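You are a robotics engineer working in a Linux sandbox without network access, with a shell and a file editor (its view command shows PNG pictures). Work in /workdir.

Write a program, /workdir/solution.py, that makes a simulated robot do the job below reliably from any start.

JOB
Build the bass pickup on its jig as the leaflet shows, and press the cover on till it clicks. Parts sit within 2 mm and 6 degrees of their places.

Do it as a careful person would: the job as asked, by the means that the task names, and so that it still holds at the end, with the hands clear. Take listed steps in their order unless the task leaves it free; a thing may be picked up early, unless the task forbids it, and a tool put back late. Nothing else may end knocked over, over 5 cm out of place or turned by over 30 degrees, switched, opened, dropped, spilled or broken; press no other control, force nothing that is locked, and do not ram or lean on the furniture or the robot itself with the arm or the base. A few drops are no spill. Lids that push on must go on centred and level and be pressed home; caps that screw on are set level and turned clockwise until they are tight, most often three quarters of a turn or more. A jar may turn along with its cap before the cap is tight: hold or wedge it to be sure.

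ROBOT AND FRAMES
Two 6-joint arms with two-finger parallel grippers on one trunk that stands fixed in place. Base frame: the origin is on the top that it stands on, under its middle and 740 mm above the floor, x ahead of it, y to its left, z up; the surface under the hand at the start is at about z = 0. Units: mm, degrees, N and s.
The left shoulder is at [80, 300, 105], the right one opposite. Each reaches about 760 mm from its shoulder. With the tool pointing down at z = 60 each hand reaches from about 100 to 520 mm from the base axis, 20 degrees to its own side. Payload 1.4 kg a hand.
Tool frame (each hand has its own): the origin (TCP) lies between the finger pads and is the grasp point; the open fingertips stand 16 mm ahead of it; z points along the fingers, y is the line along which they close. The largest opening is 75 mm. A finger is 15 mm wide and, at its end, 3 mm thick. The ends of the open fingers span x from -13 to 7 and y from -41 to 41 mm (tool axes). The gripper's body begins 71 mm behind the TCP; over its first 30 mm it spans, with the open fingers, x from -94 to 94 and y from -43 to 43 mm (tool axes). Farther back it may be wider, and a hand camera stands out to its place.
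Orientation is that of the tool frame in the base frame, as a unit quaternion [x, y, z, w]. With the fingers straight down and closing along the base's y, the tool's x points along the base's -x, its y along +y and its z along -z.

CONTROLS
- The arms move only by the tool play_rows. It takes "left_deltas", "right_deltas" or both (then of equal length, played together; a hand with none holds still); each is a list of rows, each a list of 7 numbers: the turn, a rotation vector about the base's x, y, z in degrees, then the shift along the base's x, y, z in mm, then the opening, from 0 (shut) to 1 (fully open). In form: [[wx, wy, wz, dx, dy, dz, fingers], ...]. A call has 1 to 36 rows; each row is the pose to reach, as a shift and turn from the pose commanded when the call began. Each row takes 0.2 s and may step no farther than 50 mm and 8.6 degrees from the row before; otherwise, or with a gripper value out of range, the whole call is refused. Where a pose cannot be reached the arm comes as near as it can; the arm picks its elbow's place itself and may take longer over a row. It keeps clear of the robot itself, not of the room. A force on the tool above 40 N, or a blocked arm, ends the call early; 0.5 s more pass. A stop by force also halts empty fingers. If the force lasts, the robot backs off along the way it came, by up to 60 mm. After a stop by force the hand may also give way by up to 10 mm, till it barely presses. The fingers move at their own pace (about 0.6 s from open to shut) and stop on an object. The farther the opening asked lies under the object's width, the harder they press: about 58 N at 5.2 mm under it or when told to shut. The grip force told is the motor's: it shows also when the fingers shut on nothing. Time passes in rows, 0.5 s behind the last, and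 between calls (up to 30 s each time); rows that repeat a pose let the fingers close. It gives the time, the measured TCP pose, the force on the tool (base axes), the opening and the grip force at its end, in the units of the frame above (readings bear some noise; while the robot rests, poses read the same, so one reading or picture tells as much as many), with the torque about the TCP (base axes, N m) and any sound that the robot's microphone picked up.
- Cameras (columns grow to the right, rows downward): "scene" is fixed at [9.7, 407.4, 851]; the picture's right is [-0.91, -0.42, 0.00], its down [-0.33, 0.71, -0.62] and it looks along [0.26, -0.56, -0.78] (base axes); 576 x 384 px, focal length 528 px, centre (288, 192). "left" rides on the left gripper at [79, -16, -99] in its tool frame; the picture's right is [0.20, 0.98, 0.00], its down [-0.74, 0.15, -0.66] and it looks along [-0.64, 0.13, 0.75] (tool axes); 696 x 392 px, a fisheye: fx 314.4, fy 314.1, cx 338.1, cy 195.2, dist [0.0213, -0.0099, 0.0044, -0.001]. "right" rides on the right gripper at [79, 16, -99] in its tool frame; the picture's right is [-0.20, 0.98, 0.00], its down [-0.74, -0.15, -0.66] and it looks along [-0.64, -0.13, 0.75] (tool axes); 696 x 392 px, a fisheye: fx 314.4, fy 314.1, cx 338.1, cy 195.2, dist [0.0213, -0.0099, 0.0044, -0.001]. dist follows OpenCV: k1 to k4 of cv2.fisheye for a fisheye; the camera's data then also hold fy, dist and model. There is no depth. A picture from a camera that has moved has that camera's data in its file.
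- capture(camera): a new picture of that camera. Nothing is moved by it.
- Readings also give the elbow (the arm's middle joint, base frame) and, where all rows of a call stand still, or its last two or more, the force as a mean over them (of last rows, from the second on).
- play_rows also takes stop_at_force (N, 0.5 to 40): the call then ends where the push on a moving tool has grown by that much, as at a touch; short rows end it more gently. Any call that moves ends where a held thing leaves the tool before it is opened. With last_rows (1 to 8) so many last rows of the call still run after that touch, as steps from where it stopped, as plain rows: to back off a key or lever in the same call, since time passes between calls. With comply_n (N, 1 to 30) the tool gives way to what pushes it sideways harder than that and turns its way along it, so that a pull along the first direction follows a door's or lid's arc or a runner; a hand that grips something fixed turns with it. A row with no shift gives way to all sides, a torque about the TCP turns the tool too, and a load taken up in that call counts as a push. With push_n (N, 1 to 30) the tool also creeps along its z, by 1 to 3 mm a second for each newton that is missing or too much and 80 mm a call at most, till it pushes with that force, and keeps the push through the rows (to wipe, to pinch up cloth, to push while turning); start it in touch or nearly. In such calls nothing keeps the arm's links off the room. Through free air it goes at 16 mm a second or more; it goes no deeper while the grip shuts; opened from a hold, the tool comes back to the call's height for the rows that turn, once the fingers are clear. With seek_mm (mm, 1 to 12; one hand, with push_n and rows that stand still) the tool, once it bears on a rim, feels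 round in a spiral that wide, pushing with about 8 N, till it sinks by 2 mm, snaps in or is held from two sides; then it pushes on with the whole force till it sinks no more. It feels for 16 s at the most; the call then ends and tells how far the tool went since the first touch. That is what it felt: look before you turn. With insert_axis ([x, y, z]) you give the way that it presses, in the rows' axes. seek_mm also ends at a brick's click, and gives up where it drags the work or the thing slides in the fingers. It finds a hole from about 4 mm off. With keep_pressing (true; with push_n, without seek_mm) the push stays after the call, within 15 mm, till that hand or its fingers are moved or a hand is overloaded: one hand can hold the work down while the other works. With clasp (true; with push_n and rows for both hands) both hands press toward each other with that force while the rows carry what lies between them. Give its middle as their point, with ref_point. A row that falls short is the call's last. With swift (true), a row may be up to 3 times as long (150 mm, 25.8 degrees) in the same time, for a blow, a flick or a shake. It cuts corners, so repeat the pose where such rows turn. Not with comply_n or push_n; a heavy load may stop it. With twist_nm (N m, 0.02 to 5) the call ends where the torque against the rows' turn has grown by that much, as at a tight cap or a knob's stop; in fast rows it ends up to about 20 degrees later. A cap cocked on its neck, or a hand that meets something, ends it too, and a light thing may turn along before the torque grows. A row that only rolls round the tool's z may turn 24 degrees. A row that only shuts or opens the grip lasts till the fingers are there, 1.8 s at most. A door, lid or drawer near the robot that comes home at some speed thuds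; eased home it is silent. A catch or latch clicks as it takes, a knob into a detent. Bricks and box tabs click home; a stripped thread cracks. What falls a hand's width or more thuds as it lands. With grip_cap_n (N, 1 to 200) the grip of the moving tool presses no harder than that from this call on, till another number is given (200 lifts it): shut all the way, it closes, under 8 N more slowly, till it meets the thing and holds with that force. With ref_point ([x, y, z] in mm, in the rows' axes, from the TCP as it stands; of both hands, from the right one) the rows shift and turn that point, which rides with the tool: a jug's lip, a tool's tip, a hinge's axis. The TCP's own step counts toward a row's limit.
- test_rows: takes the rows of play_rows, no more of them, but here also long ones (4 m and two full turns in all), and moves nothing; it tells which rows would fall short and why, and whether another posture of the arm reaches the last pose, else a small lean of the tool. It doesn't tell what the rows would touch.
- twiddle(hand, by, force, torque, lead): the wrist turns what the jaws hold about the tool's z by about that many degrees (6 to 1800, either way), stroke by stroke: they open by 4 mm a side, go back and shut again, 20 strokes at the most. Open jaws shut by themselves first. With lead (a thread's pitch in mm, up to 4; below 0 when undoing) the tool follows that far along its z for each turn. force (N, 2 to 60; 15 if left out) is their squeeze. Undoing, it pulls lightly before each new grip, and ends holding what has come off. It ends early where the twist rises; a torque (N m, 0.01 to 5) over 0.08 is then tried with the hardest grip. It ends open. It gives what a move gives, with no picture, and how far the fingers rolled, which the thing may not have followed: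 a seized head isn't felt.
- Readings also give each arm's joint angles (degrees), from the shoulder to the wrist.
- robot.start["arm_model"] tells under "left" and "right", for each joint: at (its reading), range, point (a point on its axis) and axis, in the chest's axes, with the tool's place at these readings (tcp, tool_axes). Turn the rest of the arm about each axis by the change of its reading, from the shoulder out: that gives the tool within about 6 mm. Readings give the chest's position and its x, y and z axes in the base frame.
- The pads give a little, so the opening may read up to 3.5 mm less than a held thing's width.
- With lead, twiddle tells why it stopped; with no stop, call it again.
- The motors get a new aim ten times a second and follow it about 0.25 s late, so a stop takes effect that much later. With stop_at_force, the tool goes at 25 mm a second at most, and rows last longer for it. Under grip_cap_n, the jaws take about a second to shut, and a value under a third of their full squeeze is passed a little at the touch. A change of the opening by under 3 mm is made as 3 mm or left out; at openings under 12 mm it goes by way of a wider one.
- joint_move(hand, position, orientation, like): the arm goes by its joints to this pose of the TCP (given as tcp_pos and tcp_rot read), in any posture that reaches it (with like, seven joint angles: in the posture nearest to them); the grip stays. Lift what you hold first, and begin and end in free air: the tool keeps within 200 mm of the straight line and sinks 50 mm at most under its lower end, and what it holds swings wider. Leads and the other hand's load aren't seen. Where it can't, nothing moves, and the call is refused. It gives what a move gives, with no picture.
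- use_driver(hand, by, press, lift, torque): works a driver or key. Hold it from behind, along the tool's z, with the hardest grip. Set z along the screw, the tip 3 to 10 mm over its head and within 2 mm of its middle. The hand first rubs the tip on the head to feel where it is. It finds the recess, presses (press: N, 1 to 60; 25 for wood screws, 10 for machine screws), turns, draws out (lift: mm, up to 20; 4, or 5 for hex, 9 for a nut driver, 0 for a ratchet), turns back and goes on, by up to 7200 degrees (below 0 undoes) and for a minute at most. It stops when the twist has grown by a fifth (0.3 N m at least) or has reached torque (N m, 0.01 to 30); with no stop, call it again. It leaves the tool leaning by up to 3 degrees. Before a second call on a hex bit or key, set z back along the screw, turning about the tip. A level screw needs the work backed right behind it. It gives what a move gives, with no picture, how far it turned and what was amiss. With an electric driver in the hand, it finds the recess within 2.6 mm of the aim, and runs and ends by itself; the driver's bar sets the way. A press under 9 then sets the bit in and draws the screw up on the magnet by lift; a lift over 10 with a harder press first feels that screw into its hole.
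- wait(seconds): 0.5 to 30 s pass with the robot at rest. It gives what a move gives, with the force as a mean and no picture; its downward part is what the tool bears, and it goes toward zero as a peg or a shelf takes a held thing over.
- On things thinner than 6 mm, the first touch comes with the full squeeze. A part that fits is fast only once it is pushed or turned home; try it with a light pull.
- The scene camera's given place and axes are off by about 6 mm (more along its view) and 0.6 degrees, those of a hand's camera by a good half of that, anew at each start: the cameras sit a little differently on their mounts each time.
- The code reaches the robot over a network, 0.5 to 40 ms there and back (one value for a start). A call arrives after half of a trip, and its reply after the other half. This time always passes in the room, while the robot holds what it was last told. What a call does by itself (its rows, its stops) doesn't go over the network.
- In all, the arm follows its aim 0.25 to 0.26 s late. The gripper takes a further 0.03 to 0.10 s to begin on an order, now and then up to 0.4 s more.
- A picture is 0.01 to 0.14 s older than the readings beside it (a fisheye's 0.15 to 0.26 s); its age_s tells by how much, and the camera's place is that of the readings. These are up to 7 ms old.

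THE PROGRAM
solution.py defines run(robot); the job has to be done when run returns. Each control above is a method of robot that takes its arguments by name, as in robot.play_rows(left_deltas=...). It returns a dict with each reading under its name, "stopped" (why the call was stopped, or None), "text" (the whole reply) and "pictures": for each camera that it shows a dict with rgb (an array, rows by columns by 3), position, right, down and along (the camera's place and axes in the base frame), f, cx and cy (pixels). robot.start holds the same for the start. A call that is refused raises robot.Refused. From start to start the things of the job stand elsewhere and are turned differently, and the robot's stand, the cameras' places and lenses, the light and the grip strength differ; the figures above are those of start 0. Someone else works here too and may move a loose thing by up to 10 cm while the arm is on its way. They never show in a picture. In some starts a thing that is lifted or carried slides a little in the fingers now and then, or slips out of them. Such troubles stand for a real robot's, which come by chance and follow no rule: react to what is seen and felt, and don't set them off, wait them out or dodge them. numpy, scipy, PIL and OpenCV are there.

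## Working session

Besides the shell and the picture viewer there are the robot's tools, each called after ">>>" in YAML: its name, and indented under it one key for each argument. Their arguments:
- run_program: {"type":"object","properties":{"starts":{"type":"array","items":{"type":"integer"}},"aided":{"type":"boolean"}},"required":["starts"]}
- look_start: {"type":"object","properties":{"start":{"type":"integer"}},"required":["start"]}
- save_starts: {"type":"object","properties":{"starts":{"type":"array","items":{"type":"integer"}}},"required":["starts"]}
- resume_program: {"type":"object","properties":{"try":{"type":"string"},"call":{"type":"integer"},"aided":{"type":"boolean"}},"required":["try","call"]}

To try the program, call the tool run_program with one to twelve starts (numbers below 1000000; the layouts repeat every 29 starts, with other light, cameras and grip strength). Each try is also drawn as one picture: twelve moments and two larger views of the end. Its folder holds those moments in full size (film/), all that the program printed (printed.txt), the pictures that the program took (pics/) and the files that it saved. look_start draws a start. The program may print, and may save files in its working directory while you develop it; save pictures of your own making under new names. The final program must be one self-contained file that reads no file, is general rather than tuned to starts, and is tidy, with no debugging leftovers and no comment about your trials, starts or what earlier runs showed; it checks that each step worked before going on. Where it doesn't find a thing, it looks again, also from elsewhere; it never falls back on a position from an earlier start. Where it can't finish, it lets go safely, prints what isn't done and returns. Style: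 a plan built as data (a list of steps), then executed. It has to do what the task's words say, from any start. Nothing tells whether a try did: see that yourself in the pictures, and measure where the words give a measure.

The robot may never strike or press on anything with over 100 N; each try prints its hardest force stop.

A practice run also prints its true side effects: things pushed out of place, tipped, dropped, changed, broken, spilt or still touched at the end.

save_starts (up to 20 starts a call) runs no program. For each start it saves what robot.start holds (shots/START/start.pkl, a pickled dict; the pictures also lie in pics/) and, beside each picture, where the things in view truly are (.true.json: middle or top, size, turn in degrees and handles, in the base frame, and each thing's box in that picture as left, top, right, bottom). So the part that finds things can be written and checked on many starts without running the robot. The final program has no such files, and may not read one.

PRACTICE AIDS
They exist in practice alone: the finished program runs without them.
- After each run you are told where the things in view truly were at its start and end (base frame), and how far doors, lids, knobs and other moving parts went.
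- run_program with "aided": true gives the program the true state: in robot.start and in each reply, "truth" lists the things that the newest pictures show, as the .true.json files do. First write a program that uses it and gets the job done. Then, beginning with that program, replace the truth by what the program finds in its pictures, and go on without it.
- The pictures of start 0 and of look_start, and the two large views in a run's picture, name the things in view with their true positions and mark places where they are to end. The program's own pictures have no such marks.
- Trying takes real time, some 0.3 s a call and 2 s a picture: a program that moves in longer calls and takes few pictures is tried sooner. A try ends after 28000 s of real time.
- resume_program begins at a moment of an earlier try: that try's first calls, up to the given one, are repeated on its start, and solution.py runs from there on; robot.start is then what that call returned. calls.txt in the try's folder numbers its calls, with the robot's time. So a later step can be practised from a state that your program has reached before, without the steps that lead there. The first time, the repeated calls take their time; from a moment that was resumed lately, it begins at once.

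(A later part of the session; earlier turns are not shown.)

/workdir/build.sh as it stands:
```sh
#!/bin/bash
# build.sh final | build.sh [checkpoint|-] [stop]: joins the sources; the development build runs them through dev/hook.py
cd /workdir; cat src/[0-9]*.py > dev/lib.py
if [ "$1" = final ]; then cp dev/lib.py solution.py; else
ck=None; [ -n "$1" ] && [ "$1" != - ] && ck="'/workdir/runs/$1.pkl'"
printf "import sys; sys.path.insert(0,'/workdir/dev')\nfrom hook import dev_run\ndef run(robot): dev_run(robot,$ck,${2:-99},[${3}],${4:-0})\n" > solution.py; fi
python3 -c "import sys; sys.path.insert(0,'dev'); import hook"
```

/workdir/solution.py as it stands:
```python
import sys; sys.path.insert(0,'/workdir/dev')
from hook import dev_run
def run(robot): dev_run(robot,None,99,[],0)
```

```bash
cd /workdir; cat src/60_hand.py; sed -n 1,270p src/70_builder.py
```

```text
# ---------------------------------------------------------------- moving an arm

class Mishap(Exception):
    """Something went wrong that another attempt may put right."""


class Failure(Exception):
    """The job can't go on."""


def between(A, B, share):
    return pose(A[:3, :3] @ rot(share * rotvec(inv(A) @ B)), A[:3, 3] + share * (B[:3, 3] - A[:3, 3]))


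def turned(T, turn, about):
    """T turned by a rotation vector of the base frame about a point."""
    return pose(rot(turn), about) @ pose(p=-np.asarray(about)) @ T


class Hand(ArmModel):
    """Moves an arm to true poses. Its aim is the pose last commanded, which the soft joints only come near."""

    def __init__(self, robot, side, bench, hands):
        super().__init__(robot.start, side, bench.known)
        self.robot, self.ground, self.hands = robot, bench.ground, hands
        self.aim, self.astray, self.opening = self.read, False, OPEN
        self.calibrations, self.parked, self.sounds = 0, True, []

    @property
    def lag(self):
        """How far the tool is over its aim."""
        return (self.read - self.aim)[2, 3]

    def row(self, aim):
        return np.r_[rotvec(aim @ inv(self.aim)) / DEG, (aim - self.aim)[:3, 3], self.opening / OPEN].tolist()

    def send(self, control, rows, **options):
        try:
            return control(**{self.side + "_deltas": rows}, **options)
        except self.robot.Refused as refusal:
            raise Mishap(f"a move was refused ({refusal})") from refusal

    def play(self, aims, **options):
        """Plays a row for each aim till one falls short. Gives the number of those that were reached."""
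        reached = 0
        while aims:
            rows = list(itertools.takewhile(lambda row: np.linalg.norm(row[:3]) < 150, map(self.row, aims[:36])))
            reply = self.send(self.robot.play_rows, rows, **options)
            for hand in self.hands:
                hand.note(reply)
            self.aim, aims = aims[len(rows) - 1], aims[len(rows):]
            if reply.get("heard"):
                self.sounds.append(str(reply["heard"]))
            short = re.search(r"out of reach.*?row (\d+)", reply["text"])
            if short or reply["stopped"]:
                self.aim, self.astray = self.read, True
            if reply["stopped"]:
                raise Mishap(f"the {self.side} arm stopped ({reply['stopped']})")
            if short:
                return reached + int(short[1]) - 1
            reached += len(rows)
        return reached

    def follow(self, aims, pace=30, **options):
        """Goes through the aims in straight lines, at most pace mm a row, and leaves out those that it can't reach."""
        while aims:
            rows, ends = [self.aim], []
            for T in aims:
                start, twist = rows[-1], twist_of(inv(rows[-1]) @ T)
                n = int(max(np.linalg.norm(twist[3:]) / pace, np.linalg.norm(twist[:3]) / DEG / 8)) + 1
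                rows += [between(start, T, (i + 1) / n) for i in range(n)]
                ends.append(len(rows) - 1)
            reached = self.play(rows[1:] + rows[-1:], **options)
            aims = aims[np.searchsorted(ends, reached, "right") + 1:]

    def go(self, *poses, **options):
        self.follow([self.reading_for(T)[0] for T in poses], **options)

    def grip(self, opening, **options):
        self.opening = opening
        self.play([self.aim] * 3, **options)

    def wiggle(self, radius):
        angles = np.linspace(0, 4 * np.pi, 17)
        self.play([flat(*radius * np.sin(a / 4) ** .5 * np.array([np.cos(a), np.sin(a)])) @ self.aim for a in angles])

    def nudge(self, T, gain=1.):
        """The aim, shifted and turned by what the tool lacks to the pose T."""
        goal = self.reading_for(T, self.q)[0]
        return pose(rot(gain * rotvec(goal @ inv(self.read))) @ self.aim[:3, :3],
                    self.aim[:3, 3] + gain * (goal - self.read)[:3, 3])

    def miss(self, T, span=50):
        """How far the fingertips, or points within span of them, are from where they would be at T."""
        error = twist_of(pose(p=-TIP) @ inv(T) @ self.tool @ pose(p=TIP))
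        return np.linalg.norm(error * (span, span, span, 1, 1, 1))

    def settle(self, T, tolerance=1., tries=6, **options):
        for _ in range(tries):
            if self.miss(T) < tolerance:
                return True
            aim = self.nudge(T, .85)
            if np.linalg.norm((aim - self.reading_for(T, self.q)[0])[:3, 3]) > 20:
                self.follow([self.read])
                raise Mishap(f"something is in the way of the {self.side} hand")
            self.follow([aim], **options)
        return self.miss(T) < tolerance

    def distance(self, point):
        return np.linalg.norm((point - self.chain.foot)[:2])

    def twist(self, T):
        """How far the wrist is turned from straight at T, in degrees."""
        return (heading(T @ DOWN) - self.chain.bearing(T[:3, 3]) + 180) % 360 - 180

    def reaches(self, T):
        """The robot keeps the joints' readings within their range, and their stops the true angles."""
        q = self.reading_for(T)[1]
        return self.chain.allows(q) and self.chain.allows(q + self.errors[self.ZERO])

    def within_reach(self, T):
        """T, with the fingers leaning outward and the wrist turned back as far as the arm needs to get there."""
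        axis, back = rot(UP * self.chain.bearing(T[:3, 3]) * DEG) @ (0, -1, 0), -UP * np.sign(self.twist(T))
        changes = sorted(itertools.product(range(0, 49, 4), (0, 6, 15, 30)), key=lambda c: c[0] + 2 * c[1])
        tip = apply(T, TIP)
        poses = (turned(turned(T, back * turn * DEG, tip), axis * lean * DEG, tip) for lean, turn in changes)
        return next(filter(self.reaches, poses), T)

    def route(self, A, B):
        """Poses on a line from A to B that bends round the arm's foot and walls, with the wrist turning as it can."""
        def wrist(T):
            return rotvec(flat(yaw=-self.chain.bearing(T[:3, 3])) @ T @ DOWN)
        foot = self.chain.foot[:2]
        radii = [np.linalg.norm(T[:2, 3] - foot) for T in (A, B)]
        bearings = [self.chain.bearing(T[:3, 3]) for T in (A, B)]
        n = int(max(np.linalg.norm((B - A)[:3, 3]) / 28, abs(bearings[1] - bearings[0]) / 7)) + 2
        poses = []
        for share in np.arange(1, n) / n:
            p = A[:3, 3] + share * (B - A)[:3, 3]
            p[:2] = foot + unit(p[:2] - foot) * max(np.linalg.norm(p[:2] - foot), min(*radii, 200))
            R = rot(UP * self.chain.bearing(p) * DEG) @ rot(wrist(A) + share * (wrist(B) - wrist(A))) @ DOWN[:3, :3]
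            T = self.within_reach(pose(R, p))
            shifted = (flat(-back) @ T for back in range(0, 90, 10))
            poses.append(next((S for S in shifted if self.ground.wall_room(apply(S, hand_points(OPEN))) > 4), T))
        return poses + [B]

    def way(self, T, height):
        """Up to the height, if the tool is lower, across and down to T."""
        A, B = (self.within_reach(raised(P, max(height - P[2, 3], 0))) for P in (self.tool, T))
        return [A, *self.route(A, B), T]

    def gets_to(self, T):
        """Asks the robot whether the arm, which has to keep clear of the robot itself, can go to T and a little lower."""
        poses = self.way(T, T[2, 3] + 30)[::-3][::-1] + [raised(T, -3)]
        reply = self.send(self.robot.test_rows, [self.row(self.reading_for(P)[0]) for P in poses])
        short = re.search(r"fall short: row [^(]*?(\d+) \(", reply["text"])
        return not short or int(short[1]) < len(poses) - 1

    def travel(self, T, height):
        """In free air the tool rests near its aim, which sets the aim right where a move that fell short has lost it."""
        poses = self.way(T, height)
        for leg in (poses[:1], poses[1:]) if self.astray else (poses,):
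            self.go(*leg, pace=32)
            if np.linalg.norm((self.aim - self.read)[:3, 3]) > 9:
                self.aim = self.read
        self.astray = False
        if self.miss(T) > 35:
            raise Mishap(f"the {self.side} arm doesn't get there")


# ---------------------------------------------------------------- choosing how to hold and where to put

class Seat:
    """Where a part is to go: a place on a base thing, or on the mat. It may sit there in any of the twin poses."""

    def __init__(self, kind, base, place, twins=None):
        self.kind, self.base, self.place = kind, base, place
        self.entry, self.rest = (kind.entry, kind.rest) if base else (2, 0)
        self.twins = twins or [flat(yaw=yaw) for yaw in range(0, 360, 20 if kind is POLE else 180)]

    def at(self, height=0., aside=(0, 0)):
        return (self.base.T if self.base else np.eye(4)) @ self.place @ flat(*aside, height)


@dataclass
class Grasp:
    hand: Hand
    grip: np.ndarray    # the tool's pose in the thing's frame
    opening: float
    goal: np.ndarray    # the tool's pose at the seat


def pinch(x, tip, yaw, pitch, roll=0):
    """The tool's pose with the lowest corner of the fingertips at this height. Below zero they pitch off the camera."""
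    lean = rot((roll * DEG, 0, 0)) @ rot((0, pitch * DEG, 0))
    return flat(x, 0, tip + 7 * abs(np.sin(pitch * DEG)), yaw) @ pose(lean) @ DOWN @ pose(p=-TIP)


def backed(T, height):
    """The tool's pose T, moved up between the planes of its pads."""
    return pose(p=height * unit(UP - T[2, 1] * T[:3, 1])) @ T


class Planner:
    def __init__(self, bench, hands):
        self.bench, self.hands = bench, hands
        self.setbacks = []    # the tool's poses in grasps that came to nothing

    def nearest_hand(self, point):
        return min(self.hands, key=lambda hand: hand.distance(point))

    def grips(self, thing, hand, seat):
        """Tool poses in the thing's frame that could hold it, each with a cost and as they are once it hangs square."""
        kind, (_, width, height) = thing.kind, thing.shape.size
        if thing.lying:
            for yaw, pitch, x in itertools.product((0, 180), (-46, -40, 40, 30, 15, 0, -20), (0, -6, 6)):
                yield abs(pitch) / 10 + abs(x), *[inv(LYING) @ pinch(x, .5, yaw, pitch)] * 2
            for yaw, pitch in itertools.product((90, -90), (0, -20, 20, -35)):
                yield 20 + abs(pitch), *[inv(LYING) @ pinch(0, .5, yaw, pitch)] * 2
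        elif thing.fallen:
            for roll in range(0, 360, 15):
                frame = pose(rot((roll * DEG, 0, 0)), UP * height / 2)
                lean, depth = tilt(thing.T @ frame), np.abs(frame[:3, 2]) @ thing.shape.size / 2 - 1.5
                for yaw, pitch, x, tip in itertools.product((0, 180), (0, -20, 15), (0, -20, 20), (-depth, 0) * (lean < 40)):
                    cost = abs((roll + 45) % 90 - 45) + .7 * lean + abs(pitch) + abs(x) + 10 * (tip == 0)
                    yield cost, *[frame @ pinch(x, tip, yaw, pitch)] * 2
        elif kind is POLE:
            outward = hand.chain.bearing(thing.middle) - heading(thing.T)
            for turn, pitch in itertools.product(range(-100, 101, 20), (0, -10, -20, -30, -38, -45, 15, 30)):
                yield abs(pitch), *[pinch(0, kind.tip, outward + turn, pitch)] * 2
        else:
            shifts = (0,) if kind is BAR and seat.base else (0, -12, 12, -24, 24, -32, 32)
            rolls = [roll for roll in (0, -7, 7, -13, 13) if kind.tip + width * abs(roll) * DEG <= .7 * height]
            for yaw, pitch in itertools.product((90, -90), (0, -10, -20)) if kind is BAR and not seat.base else ():
                yield 20 + abs(pitch), *[pinch(0, kind.tip, yaw, pitch)] * 2
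            for yaw, pitch, x, roll in itertools.product((0, 180), (0, -10, -20, -30, 12), shifts, rolls):
                tip = kind.tip + width / 2 * abs(np.sin(roll * DEG))
                yield abs(pitch) + abs(x) + 3 * abs(roll), pinch(x, tip, yaw, pitch, roll), pinch(x, tip, yaw, pitch)

    def twins(self, thing, hand, held, seat):
        """The twin poses in which the hand can set down a part that it holds at this pose, each with the tool's pose."""
        options = [(twin, seat.at(seat.rest) @ twin @ inv(held)) for twin in seat.twins]
        for twin, low in sorted(options, key=lambda option: abs(hand.twist(option[1])) + 3 * tilt(option[1] @ DOWN)):
            high = raised(low, seat.entry + 6 - seat.rest)
            if low[2, 2] < -.55 and abs(hand.twist(low)) < 125 and hand.reaches(high) and hand.reaches(low):
                if self.bench.clearance(low, thing.breadth(held) + 6, thing) > 1:
                    yield twin, low

    def cost(self, thing, hand, tool):
        """Is infinite for a wrist that is turned too far, and for a grasp like two that came to nothing."""
        alike = sum(np.linalg.norm(twist_of(inv(T) @ tool) * (60, 60, 60, 1, 1, 1)) < 16 for T in self.setbacks)
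        if alike > 1 or abs(hand.twist(tool)) > 125:
            return np.inf
        return hand.distance(thing.middle) / 40 + (hand.twist(tool) / 35) ** 2 + 20 * alike

    def grasps(self, thing, seat):
        """The grasps that bring the thing to the seat: the handiest first, and last those with little room."""
        options = [(cost + self.cost(thing, hand, thing.T @ grip), hand, grip, square)
                   for hand in self.hands if max(hand.distance(thing.middle), hand.distance(seat.at()[:3, 3])) < 625
                   for cost, grip, square in self.grips(thing, hand, seat)]
        narrow = []
        for cost, hand, grip, square in sorted(options, key=lambda option: option[0]):
            tool = thing.T @ grip
            if not (cost < np.inf and hand.reaches(raised(tool, 12)) and hand.reaches(tool)):
                continue
            openings = np.minimum(thing.breadth(inv(square)) + (13, 7), OPEN)
            room, opening = max((self.bench.clearance(tool, w, thing), w) for w in openings)
            for _, goal in itertools.islice(self.twins(thing, hand, inv(square), seat), int(room > .5)):
                if room < 3:
                    narrow.append((room, Grasp(hand, grip, opening, goal)))
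                else:
                    yield Grasp(hand, grip, opening, goal)
        yield from (grasp for _, grasp in sorted(narrow, key=lambda option: -option[0]))

    def spots(self, thing, start):
        """Some free seats on the mat that suit both the hand that has to fetch the thing and the one that builds."""
        radius = max(thing.shape.size[0] / 2 + 18, 34)
        hands = [thing.holder or self.nearest_hand(start), self.nearest_hand(self.bench.all(JIG)[0].middle)]
        places = self.bench.ground.open_places(radius)
        for other in self.bench.things:
            if other is not thing and not other.holder:
                places = places[cdist(places[:, :2], other.points[::3, :2]).min(1) > radius]
        reach = cdist(places, [hand.chain.foot for hand in hands])
        cost = np.abs(reach - 300).max(1) + .2 * np.linalg.norm(places - start, axis=1)
        for _ in range(4):
            if np.isfinite(cost).any():
                place = places[cost.argmin()]
                cost[np.linalg.norm(places - place, axis=1) < 45] = np.inf
                yield flat(*place, np.mean([hand.chain.bearing(place) for hand in hands]))

    def resting_places(self, thing, start):
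        """Seats on the mat for a thing that is now at the start; a pole piece stands there if it can.

        Where the hand can't turn a thing upright, it lets go of it at a lean from which it rights itself.
        """
        spots = list(self.spots(thing, start))
        if thing.fallen:
            steepest = np.arctan2(*thing.shape.size[1:]) - 13 * DEG
            turns = itertools.product((0, np.pi), (0, np.pi), (0, -steepest, steepest))
            twins = [resting(thing.shape, rot(UP * yaw) @ rot((face + roll, 0, 0))) for yaw, face, roll in turns]
            return [Seat(thing.kind, None, spot, twins) for spot in spots]
        if thing.kind is not POLE:
            return [Seat(thing.kind, None, spot) for spot in spots]
        turns = itertools.product(range(0, 360, 20), (-10, 10) if thing.lying else (0,), (np.eye(4), UPENDED))
        standing = [flat(yaw=yaw) @ pose(rot((0, lean * DEG, 0))) @ end for yaw, lean, end in turns]
        lying = [flat(yaw=yaw) @ LYING for yaw in (0, 180)]
        return [Seat(POLE, None, spot, twins) for twins in (standing, lying) for spot in spots]


# ---------------------------------------------------------------- doing the job

# Where to look from: the distance and outward bearing from the arm's foot, the fingers' pitch and the wrist's turn.
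VIEWS = [(170, bearing, 20, 0) for bearing in (-10, -45, -78)] + \
        [(330, bearing, 0, 0) for bearing in (-75, -50, -25, 0, 25, 50)] + [(170, 70, 20, 0), (170, 30, 20, 0)]
MORE_VIEWS = [(250, bearing, 18, 0) for bearing in range(-80, 61, 28)] + \
             [(radius, bearing, 0, turn) for radius in (200, 400) for bearing in range(-60, 41, 33) for turn in (-75, 75)]
PARKED = (190, 50, 0, 0)
HIGH = 122    # the tool's height for passing over unknown things
ATTEMPTS = 12


class Builder:
    def __init__(self, robot):
        self.robot, self.bench, self.hands = robot, Bench(Filter()), []
        for side in ("left", "right"):
            self.hands.append(Hand(robot, side, self.bench, self.hands))
        self.planner = Planner(self.bench, self.hands)
        self.work = {}              # the jig and the parts built so far, by name
        self.clue = np.zeros(3)     # where something was last taken or lost
        self.slipped_near_work = False    # whether a pole piece has

    # ---- looking

    def look(self, hand):
        view = View(self.robot.capture(camera=hand.side)["pictures"][hand.side])
        hand.mounts.append(inv(hand.read) @ view.given)
        if hand.calibrations < 2 and hand.width > OPEN - 5:
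            hand.calibrations += self.bench.calibrate(hand, view)
        self.bench.review(hand, view)
        self.bench.discover(hand, view)
        if len(hand.mounts) > 2:
            self.bench.ground.note(view, hand.camera, [t for t in self.bench.things if t.hits > 1 and not t.holder])
        return view

    def viewpoint(self, hand, radius, bearing, pitch, turn):
        foot = hand.chain.foot
        return hand.within_reach(flat(*foot, bearing * np.sign(foot[1])) @ pinch(radius, HIGH - TIP[2], turn, pitch))

    def look_from(self, hand, T, height=HIGH):
        hand.opening = OPEN
        hand.travel(T, HIGH if hand.parked else height)
        hand.parked = False
        self.look(hand)

    def is_free(self, hand, T):
        """Whether the open hand can go to T without meeting anything."""
        if self.bench.clearance(T, OPEN) < 3 or not hand.reaches(T):
            return False
        self.park(but=hand)
        return hand.gets_to(T)

    def overlook(self, hand, place, side=0):
        """Looks at a place from above, if the hand gets there: from a side that shows it and hasn't misled before."""
        over = flat(*place[:2], 0, hand.chain.bearing(place))
        side += sum(np.linalg.norm(t.middle - place) < 15 for t in self.bench.mistakes)
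        views = itertools.product((10, 50, -30), np.roll((0, -45, 45, -90, 90), side), (0, -20))
        poses = [over @ flat(yaw=turn) @ pinch(-back, 75, 0, pitch) for back, turn, pitch in views]
        solids = [s for t in self.bench.things if not t.holder and gap(place[None], t.solids) > 2 for s in t.solids]
        for T in sorted(poses, key=lambda T: hidden(place[None], (T @ hand.mount)[:3, 3], solids, 4)[0]):
            T = hand.within_reach(T)
            if self.is_free(hand, T):
                return self.look_from(hand, T, self.cruise(hand))

    def park(self, but=None):
        for hand in self.hands:
            if hand is not but and not hand.parked:
                hand.opening = OPEN
                hand.travel(self.viewpoint(hand, *PARKED), HIGH)
                hand.parked = True

    def found(self, kind):
        """The things of a kind that have been seen twice and aren't built in. Without one, takes second looks."""
        for _ in range(kind.count + 1):
            things = [t for t in self.bench.all(kind, kind.fallen) if not t.built]
            if not things or max(t.hits for t in things) > 1:
                return [t for t in things if t.hits > 1]
            self.overlook(self.planner.nearest_hand(things[0].middle), things[0].middle)
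            if things[0].hits < 2:
                self.bench.dismiss(things[0])
        return []

    def search(self, kind):
        """Looks round till it has found things of a kind, first near the clue."""
        def remoteness(option):
            return np.linalg.norm((apply(option[1], (-50, 0, 0)) - self.clue)[:2]) + 100 * option[0].parked
        def looks():
            yield
            if kind not in self.bench.lost and not kind.fixed:
                self.bench.lost.append(kind)
            for side in range(3) if self.clue.any() else ():
                yield self.overlook(self.planner.nearest_hand(self.clue), self.clue, side)
            views = [(hand, self.viewpoint(hand, *view)) for hand in self.hands for view in MORE_VIEWS + VIEWS]
            for hand, T in sorted(views, key=remoteness):
                if self.is_free(hand, T):
                    yield self.look_from(hand, T)
        for _ in looks():
            if things := self.found(kind):
                return things
        raise Failure(f"no {kind.name} is to be seen")

    def confirm(self, thing, hand, close):
        """Makes sure that the thing that the hand goes for is there. Close by, the fingers may hide much of it."""
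        view = self.look(hand)
        if thing.seen is None and not close:
            hover, opening = hand.tool, hand.opening
            self.overlook(hand, thing.middle, side=1)
            hand.opening, view = opening, None
            hand.travel(hover, self.cruise(hand))
        doubtful = thing.seen is False and thing.fit.share < .4 if close else not thing.seen
        if thing in self.bench.things and doubtful:
            self.bench.forget(thing)
            if view:
                self.bench.discover(hand, view)
        if thing not in self.bench.things:
            if thing.hits < 4:
                self.bench.dismiss(thing)
            raise Mishap(f"the {thing.kind.name} isn't where it was")

    # ---- moving parts

    def cruise(self, hand):
        """The height of the tool at which it and its load pass over the known things."""
        held = self.bench.held(hand)
        tallest = max(t.points[:, 2].max() for t in self.bench.things if not t.holder)
        return max(tallest, 30) + 22 + max(TIP[2], held.points[:, 2].max() if held else 0, held.T[2, 3] if held else 0)

    def holds(self, thing, hand):
        held = thing.T if thing.holder else inv(hand.tool) @ thing.T
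```

```bash
cd /workdir; sed -n 271,560p src/70_builder.py; cat dev/hook.py
```

```text
        return hand.width > 2 if thing.fallen else abs(hand.width + 1 - thing.breadth(held)) < 3

    def choose_grasp(self, thing, seat):
        for grasp in itertools.islice(self.planner.grasps(thing, seat), 40):
            self.park(but=grasp.hand)
            if grasp.hand.gets_to(thing.T @ grasp.grip) and grasp.hand.gets_to(grasp.goal):
                return grasp
        return None

    def choose_twin(self, thing, seat):
        twins = self.planner.twins(thing, thing.holder, thing.T, seat)
        return next((twin for twin, goal in twins if thing.holder.gets_to(goal)), None)

    def move(self, thing, seat):
        """Takes the thing to the seat. Gives the hand and the twin pose, or None if there is no way to hold it."""
        grasp = self.choose_grasp(thing, seat)
        if not grasp:
            return None
        self.planner.setbacks.append(thing.T @ grasp.grip)
        self.take(thing, grasp)
        twin = self.choose_twin(thing, seat)
        if twin is None:
            raise Mishap(f"the {thing.kind.name} can't be set down as it is held")
        self.put(thing, seat, twin)
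        self.planner.setbacks.pop()
        return grasp.hand, twin

    def take(self, thing, grasp):
        def tool(height=0.):
            return backed(thing.T @ grasp.grip, height)
        hand, self.clue = grasp.hand, thing.middle
        hand.sounds.clear()
        above = thing.points[:, 2].max() - apply(tool(), TIP)[2] + 8
        hand.opening = min(grasp.opening + 25, OPEN)
        hand.travel(hand.within_reach(tool(above + 22)), HIGH if hand.parked else self.cruise(hand))
        hand.parked = False
        self.confirm(thing, hand, close=False)
        hand.opening = grasp.opening
        hand.settle(hand.within_reach(tool(above)), 1.5, 5, pace=10)
        hand.settle(hand.within_reach(tool(above - 6)), 1, 3)
        hand.follow([hand.nudge(tool(1))], pace=8)
        hand.settle(tool(), .8, 4)
        self.confirm(thing, hand, close=True)
        if hand.miss(tool()) > 1.5 and not hand.settle(tool(), 2.5, 3):
            raise Mishap(f"the fingers don't get round the {thing.kind.name}")
        if thing.kind is PLATE:
            hand.follow([raised(hand.aim, -3)])
        hand.grip(0, grip_cap_n=thing.kind.force)
        if not self.holds(thing, hand):
            hand.grip(grasp.opening)
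            self.bench.forget(thing)
            raise Mishap(f"the fingers have missed the {thing.kind.name}")
        self.bench.attach(thing, hand)
        hand.go(hand.within_reach(raised(hand.tool, 25)), pace=8)
        self.inspect(thing, hand)

    def inspect(self, thing, hand):
        """Makes sure that the thing is still in the fingers, and sees how it lies there."""
        if not self.holds(thing, hand):
            raise Mishap(f"the {thing.kind.name} has slipped out")
        self.look(hand)

    def lower(self, thing, seat, twin, aside, till, free_lag):
        """Lowers the held thing in line with its seat, down to a height or till it bears. Gives the height reached."""
        hand = thing.holder
        for step in range(40):
            height = (inv(seat.at()) @ hand.tool @ thing.T @ inv(twin))[2, 3]
            if height < till or hand.lag > free_lag + 8:
                break
            if height > seat.entry - 1:
                goal = seat.at(height, aside) @ twin @ inv(thing.T)
                astray = hand.miss(goal, thing.shape.size[0] / 2 + 15) > .6 + .03 * step
                down = 2.5 if height > seat.entry + 5 else .3 if astray and height < seat.entry + 2.5 else 1.5
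                hand.follow([raised(hand.nudge(goal, .6), -down)], pace=2)
            else:
                hand.follow([raised(hand.aim, -3.5)], pace=1.5)
        return height

    def put(self, thing, seat, twin):
        """Carries the held thing to the seat, lowers it in and lets go."""
        def tool(height, aside=(0, 0)):
            return seat.at(height, aside) @ twin @ inv(thing.T)
        hand = thing.holder
        hand.travel(hand.within_reach(tool(seat.entry + 19)), self.cruise(hand))
        self.inspect(thing, hand)
        for aside in np.array([(0, 0), (0, 0), (1, 0), (-1, 0), (0, 1), (0, -1)]):
            hand.follow([hand.nudge(hand.within_reach(tool(seat.entry + 10, aside)))], pace=5)
            if seat.base:
                self.lower(thing, seat, twin, aside, seat.entry + 6, hand.lag)
                self.inspect(thing, hand)
            free_lag = hand.lag
            height = self.lower(thing, seat, twin, aside, seat.rest - 3, free_lag)
            if seat.base and thing.kind is not POLE and (height > seat.rest + 1.5 or thing.kind is BAR):
                hand.wiggle(3.5)
                height = self.lower(thing, seat, twin, aside, seat.rest - 3, free_lag + 2)
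            if height < seat.rest + 2.5 or not seat.base:
                break
            if thing.kind is POLE and abs(height - seat.entry) < 4:
                self.bench.touch(thing, seat.base, seat.entry - height)
            hand.go(hand.within_reach(tool(seat.entry + 16)), pace=5)
        else:
            raise Mishap(f"the {thing.kind.name} doesn't go in")
        hand.follow([raised(hand.aim, 6)])
        hand.grip(min(thing.breadth(thing.T) + 6, OPEN))
        self.bench.detach(thing)
        self.clue = thing.middle
        hand.go(hand.within_reach(backed(hand.tool, thing.points[:, 2].max() - apply(hand.tool, TIP)[2] + 14)), pace=8)
        if not seat.base:
            if thing.kind is POLE or thing.fallen:
                self.bench.forget(thing)
            self.overlook(hand, self.clue)

    def set_aside(self, things):
        """Moves one of the things to a handy, free place."""
        if not any(self.move(t, seat) for t in things for seat in self.planner.resting_places(t, t.middle)):
            self.bench.forget(things[0])
            raise Mishap(f"no hand gets at the {things[0].kind.name}")

    def put_away(self, thing):
        for seat in self.planner.resting_places(thing, self.clue):
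            twin = self.choose_twin(thing, seat)
            if twin is not None:
                return self.put(thing, seat, twin)
        raise Failure(f"there is no place for the {thing.kind.name}")

    def recover(self):
        """Empties the hands after a mishap and has a look at the place."""
        for hand in self.hands:
            thing = self.bench.held(hand)
            if thing:
                self.clue = apply(hand.tool, thing.middle)
                if self.holds(thing, hand):
                    self.put_away(thing)
                    continue
                self.bench.forget(thing)
                near = np.linalg.norm((self.clue - self.work["jig"].middle)[:2]) < 120
                self.slipped_near_work |= thing.kind is POLE and bool(near)
                self.clue = self.clue * (1, 1, 0) + 10 * UP
            if not hand.parked:
                self.overlook(hand, self.clue)

    def press(self, hand, T, limit, until=None):
        """Presses down on a place with the shut fingertips, up to a force or until a sound is heard."""
        tool = hand.within_reach(raised(flat(*T[:3, 3], hand.chain.bearing(T[:3, 3])) @ pinch(0, 0, 0, 0), 8))
        hand.opening = 0
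        hand.travel(hand.within_reach(raised(tool, 10)), self.cruise(hand))
        hand.settle(tool, 1.2)
        free = hand.force[2]
        for _ in range(30):
            level = raised(tool, hand.tool[2, 3] - tool[2, 3])
            hand.follow([raised(hand.nudge(level, .5), -5)], pace=2)
            if hand.force[2] - free > limit or np.linalg.norm(hand.force) > 36 or until and until():
                break
        hand.go(hand.within_reach(raised(tool, 12)), pace=10)

    def seated(self, thing, seat, hand, twin):
        """Whether a part that was just let go sits in its seat."""
        for again in (False, True):
            if thing.kind is POLE:
                self.bench.tie(thing, seat.base, seat.place @ twin, spread(.3, (.2, .2, 2)))
            if again:
                self.overlook(hand, seat.at()[:3, 3])
            view = self.look(hand)
            if thing.kind is POLE:
                thing.seen = self.bench.track(thing, hand, view) and thing.fit.coloured(POLE.colours + (CREAM,), 0) > .6
            off = twist_of(inv(seat.at() @ twin) @ thing.T)
            height, lean = (4.2, 6) if thing.kind is COVER else (1.5, 2.5)
            high = off[5] > height
            if thing.seen and not high and np.hypot(*off[3:5]) < 1.5 and np.linalg.norm(off[:3]) < lean * DEG:
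                return True
            if thing.seen and high and not again and thing.kind is POLE:
                self.press(hand, raised(thing.T, thing.shape.size[2]), 15)
        return False

    def filled(self, seat):
        """Whether a pole piece that slipped from the fingers has dropped into this seat."""
        thing, hand = Thing(POLE, seat.at()), self.planner.nearest_hand(seat.at()[:3, 3])
        thing.built = True
        self.bench.add(thing, FIT_ERROR)
        self.overlook(hand, thing.middle)
        if self.seated(thing, seat, hand, np.eye(4)):
            return True
        self.bench.forget(thing)
        return False

    # ---- the steps: each gives True once it is done, and is called again till then

    def survey(self):
        for hand in self.hands:
            self.look(hand)
            for view in VIEWS:
                T = self.viewpoint(hand, *view)
                if all(abs(T[1, 3] - jig.middle[1]) < 430 for jig in self.bench.all(JIG)):
                    self.look_from(hand, T)
            self.park()
        self.bench.ground.find_walls(self.robot.start["left_tcp_pos"][0] + 20)
        self.work["jig"] = self.search(JIG)[0]
        return True

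    def clear_jig(self):
        jig = self.work["jig"]
        on_jig = [t for t in self.bench.things if t.loose and gap(t.points * (1, 1, 0), jig.solids[:1]) < 1]
        if all(t.kind is PLATE for t in on_jig):
            return True
        self.set_aside(sorted(on_jig, key=lambda t: t.kind is PLATE))

    def fit(self, name, kind, base, place):
        seat = Seat(kind, self.work[base], place)
        if kind is POLE and self.slipped_near_work and self.filled(seat):
            return True
        things = sorted(self.search(kind), key=lambda t: np.linalg.norm(t.middle - seat.at()[:3, 3]))
        for thing in things:
            outcome = not (thing.lying or thing.fallen) and self.move(thing, seat)
            if outcome:
                thing.built = True
                thing.built = self.seated(thing, seat, *outcome)
                if not thing.built:
                    raise Mishap(f"the {name} doesn't sit right")
                self.work[name] = thing
                return True
        self.set_aside(things)

    def snap(self, name):
        def heard():
            return any("snap" in sound or "click" in sound for sound in hand.sounds)
        cover = self.work[name]
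        hand = self.planner.nearest_hand(cover.middle)
        self.park(but=hand)
        hand.travel(hand.within_reach(raised(hand.tool, 1)), HIGH if hand.parked else 0)
        hand.parked = False
        self.press(hand, raised(cover.T, cover.shape.size[2]), 40, heard)
        if not heard():
            raise Mishap("the cover doesn't click")
        return True

    def retire(self):
        self.park()
        return True

    def carry_out(self, action, arguments):
        troubled = False
        for _ in range(ATTEMPTS):
            try:
                if troubled:
                    self.recover()
                troubled = False
                if getattr(self, action)(*arguments):
                    return
            except Mishap as mishap:
                troubled = True
                print(f"Trying again: {mishap}.")
        raise Failure("it didn't work in several attempts")

    def let_go(self):
        """Sets down what is held, as well as it can be done, and takes the hands away."""
        for action in (self.recover, self.park):
            with contextlib.suppress(Mishap, Failure):
                action()


def make_plan():
    """The steps of the leaflet: what each is for, the Builder's method and its arguments."""
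    coils = {"first coil": 15, "second coil": -15}
    poles = itertools.product(coils, (-28.5, -9.5, 9.5, 28.5))
    return [
        ("find the jig and the parts", "survey", ()),
        ("clear the jig", "clear_jig", ()),
        ("set the base plate on the jig's pins", "fit", ("base plate", PLATE, "jig", flat(z=20.2))),
        ("lay the bar between the studs", "fit", ("bar", BAR, "base plate", flat(z=2.3))),
        *((f"set the {name} on its posts", "fit", (name, COIL, "base plate", flat(0, y, 9.1)))
          for name, y in coils.items()),
        *((f"put in pole piece {n}", "fit", (f"pole piece {n}", POLE, coil, flat(x, 0, -6.4)))
          for n, (coil, x) in enumerate(poles, 1)),
        ("set the cover on", "fit", ("cover", COVER, "base plate", flat(z=2.3))),
        ("press the cover till it clicks", "snap", ("cover",)),
        ("take the hands clear", "retire", ()),
    ]


def run(robot):
    builder, plan = Builder(robot), make_plan()
    for index, (_, action, arguments) in enumerate(plan):
        try:
            builder.carry_out(action, arguments)
        except Failure as failure:
            builder.let_go()
            print(f"Stopped, as {failure}. Not done: {'; '.join(step[0] for step in plan[index:])}.")
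            return
    print("The pickup is built and its cover has clicked.")
# development wrapper: logs, drawn views and checkpoints round the real program
import sys,pickle,os,time,re,traceback
from viz import *
import lib
class Rec:
    def __init__(s,r): s.r=r; s.start=r.start; s.Refused=r.Refused; s.log=[]; s.last={}
    def __getattr__(s,n):
        def f(**kw):
            r=s.last=getattr(s.r,n)(**kw); s.log.append((n,kw,{k:v for k,v in r.items() if k not in('pictures','truth')}))
            if r.get('heard') or r.get('stopped'): note('  HEARD',r.get('heard'),'STOP',r.get('stopped'),[round(np.linalg.norm(r[h+'_ft_force']),1) for h in('left','right')])
            for k in r:
                if 'out of reach' in k: note('  SHORT',str(r[k])[:90])
                if 'fall short' in k: note('  TEST',len(kw.get('left_deltas') or kw['right_deltas']),str(r[k])[:90])
            return r
        return f
LOG=None; CUR=None; CHAOS=(); SEED=0
def note(*a):
    global LOG
    LOG=LOG or open('dev.txt','w'); print(CUR.n if CUR else 0,*a,file=LOG,flush=True)
def err(A,B):
    t=twist_of(inv(A)@B); return np.r_[t[3:],t[:3]/DEG].round(1)
class P(pickle.Pickler):
    def persistent_id(s,o): return ('kind',o.name) if isinstance(o,Kind) else ('shape',next((k.name for k in KINDS if k.shape is o),None)) if isinstance(o,Shape) else ('robot',0) if isinstance(o,Rec) else ('none',0) if isinstance(o,Fit) else None
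class U(pickle.Unpickler):
    def persistent_load(s,p):
        k=next((k for k in KINDS if k.name==p[1]),None); return {'kind':k,'shape':k and k.shape,'robot':s.robot,'none':None}[p[0]]
def load(path,robot=None):
    u=U(open(path,'rb')); u.robot=robot; return u.load()
class X(Builder):
    base=0; step=0; truth=None; slipped_near_work=False
    def save(s,name):
        d={k:v for k,v in s.__dict__.items() if k not in('shots',)}; d['base']=s.n; P(open(name+'.pkl','wb')).dump(d)
    @property
    def n(s): return s.base+len(s.robot.log)
    def look(s,h):
        t0=time.process_time(); before=set(s.bench.things); import io; b=io.BytesIO(); P(b).dump({k:v for k,v in s.__dict__.items() if k!='shots'})
        v=super().look(h); r=s.robot.last; s.truth=r.get('truth'); p=r['pictures'][h.side]
        fits=[t for t in s.bench.things if t.fit is not None and t.fit.view is v]
        cv2.imwrite(f'v{s.n:03d}.jpg',draw(p['rgb'],[t.fit for t in fits],2,text=f'{s.n}')[...,::-1],[1,88])
        import gzip; pickle.dump(dict(n=s.n,pic=p,side=h.side,truth=s.truth,state=b.getvalue()),gzip.open(f's{s.n:03d}.pkl','wb',1))
        one=lambda t:f"{t.kind.name[:4]}@{t.middle[0]:.0f},{t.middle[1]:.0f},{t.middle[2]:.0f}"+(f"t{tilt(t.T):.0f}" if tilt(t.T)>2 else '')
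        note(f'  look {h.side[0]} {time.process_time()-t0:.1f}s',' '.join(f"{'*' if t.holder else ''}{t.kind.name[:2]}{t.fit.share*100:.0f}{'' if t.seen else '!' if t.seen is False else '?'}" for t in fits),*['+'+one(t) for t in s.bench.things if t not in before],*['-'+one(t) for t in before if t not in s.bench.things])
        return v
    def true(s,kind,near):
        L=[t for t in s.truth or [] if kind.name[-3:] in t['name'] and 'leaf' not in t['name'] and 'bridge' not in t['name']]
        return [(t['centre'],t['yaw'],t['tilt']) for t in sorted(L,key=lambda t:np.linalg.norm(t['centre']-near))[:1]]
    def take(s,t,g):
        note(f'TAKE {t.kind.name} {t.middle.round()} t{tilt(t.T):.0f} {g.hand.side} r{g.hand.distance(t.middle):.0f} grip',g.grip[:3,3].round(),(rotvec(g.grip@DOWN)/DEG).round(),g.opening)
        super().take(t,g); note('  held w',g.hand.width,err(inv(g.grip),t.T))
    def lower(s,t,seat,twin,aside,till,*a):
        h=t.holder; tr=[]; f=h.follow
        def follow(*a,**k): f(*a,**k); tr.append(np.r_[(inv(seat.at())@h.tool@t.T@inv(twin))[:3,3],h.lag])
        h.follow=follow
        try: z=super().lower(t,seat,twin,aside,till,*a)
        finally: del h.follow
        note('  lower',aside,' '.join('%.1f,%.1f,%.1f/%.0f'%tuple(x) for x in tr),'F',h.force[2]); return z
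    def put(s,t,seat,twin):
        note('PUT',t.kind.name,'on',seat.base.kind.name if seat.base else seat.at()[:2,3])
        if seat.base and s.step in CHAOS and s.step not in s.__dict__.setdefault('dropped',[]):
            s.dropped.append(s.step); h=t.holder; dice=np.random.default_rng(int(abs(h.read[0,3])*1000)+s.step+SEED)
            def send(control,rows,**o):
                del h.send; k=int(dice.integers(1,max(len(rows)-1,2))); w=min((h.width+9)/OPEN,1)
                rows=[r[:6]+[w] if i>=k else r for i,r in enumerate(rows)][:k+3]; r=h.send(control,rows,**o)
                for x in s.hands: x.note(r)
                h.aim=h.read; h.opening=0; h.play([h.aim]*4); s.lastdrop=t.kind; note('DROP',t.kind.name,k,len(rows)); raise Mishap('dropped on purpose')
            h.send=send
        return super().put(t,seat,twin)
    def seated(s,t,seat,h,twin):
        ok=super().seated(t,seat,h,twin); note('  SEATED' if ok else '  NOT SEATED',t.seen,t.fit and round(t.fit.share,2),err(seat.at()@twin,t.T),s.true(t.kind,t.middle)); return ok
    def recover(s):
        note('RECOVER'); super().recover(); k=s.__dict__.pop('lastdrop',None)
        if k: note('LANDED',k.name,s.true(k,s.clue),'found',[(t.middle.round().tolist(),round(tilt(t.T))) for t in s.bench.all(k,k.fallen) if t.loose and np.linalg.norm(t.middle-s.clue)<130])
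    def carry_out(s,action,args):
        s.save(f'c{s.n}'); note('STEP',s.step,action,args[:1],f't{s.robot.log[-1][2].get("time") if s.robot.log else 0}')
        try: super().carry_out(action,args)
        except (Failure,KeyError) as e:
            if not CHAOS: raise
            note('PRINT','Trying again: FAILED',e)
        s.step+=1
        if action=='survey': note(describe(s.bench))
def dev_run(robot,ck=None,stop=99,chaos=(),seed=0):
    global CUR,CHAOS,SEED
    CHAOS,SEED=chaos,seed
    robot=Rec(robot); x=X(robot) if not ck else X.__new__(X)
    if ck:
        x.__dict__.update(load(ck,robot)); x.bench.__dict__.setdefault('lost',[])
        for t in x.bench.things+x.bench.mistakes: t.shape=t.kind.shape
    CUR=x; plan=make_plan()[x.step:stop]; t0=time.time()
    def pr(*a): note('PRINT',*a); ('Trying' in str(a[0])) or print(x.n,*[str(v)[:60] for v in a])
    lib.print=pr; lib.Builder=lambda r:x; lib.make_plan=lambda:plan
    try: lib.run(robot)
    finally: pickle.dump(robot.log,open('log.pkl','wb')); note('END',round(time.time()-t0),'s real')
```

```bash
cd /workdir; ./build.sh - 6 3,4,5 0; cat solution.py; cat dev/rep.py; ls runs | tail -5
```

```text
import sys; sys.path.insert(0,'/workdir/dev')
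from hook import dev_run
def run(robot): dev_run(robot,None,6,[3,4,5],0)
# rep.py run [starts]: a few lines a try
import sys,glob,re
for d in sorted(glob.glob(f'/workdir/runs/{int(sys.argv[1]):03d}_start*')):
    if len(sys.argv)>2 and d.split('start')[1] not in sys.argv[2:]: continue
    out=''; short=0
    for l in open(d+'/dev.txt'):
        w=l.split(); n,k=w[0],w[1]
        if k=='STEP': out+=f' [{n}]' if w[2] in('1','2','6','14') else ''
        elif k=='TAKE':
            m=re.search(r'TAKE (\w+).*\] t(\d+) (\w)\w+ r(\d+)',l); out+=f' {m[1][:2]}{m[3].upper()}{m[4]}'+(f't{m[2]}' if int(m[2])>3 else '')
        elif k=='PUT' and '[' in l: out+='~'
        elif k=='LANDED': out+=' {'+re.sub(r'[ ()\[\]]|\.0','',l.split('[',1)[1].strip()).replace('found',' f')+'}'
        elif k=='SEATED': out+='+'
        elif k=='SHORT': short+=1; out+='' if out.endswith('^') else '^'
        elif k=='PRINT' and 'purpose' in l: out+=f' !{n}'
        elif k=='PRINT' and 'Trying' in l: out+=f' <{n} '+re.sub(r'the |\(stopped in row \d+ \(\w+ hand\): ','',l.split('again: ')[1].strip())[:44]+'>'
        elif k=='HEARD' and w[2]!='None': out+=f' {w[2]}@'+str(max(map(float,re.findall(r'float64\(([\d.]+)',l))))
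        elif k=='PRINT': out+=' DONE' if 'clicked' in l else ' STOPPED'
        elif k=='END': out+=f' {n}c {w[2]}s'
    print(d[14:],out if len(out)<1100 else out[:950]+' ... '+out[-120:])
021_start28
021_start3
021_start5
021_start7
021_start9
```

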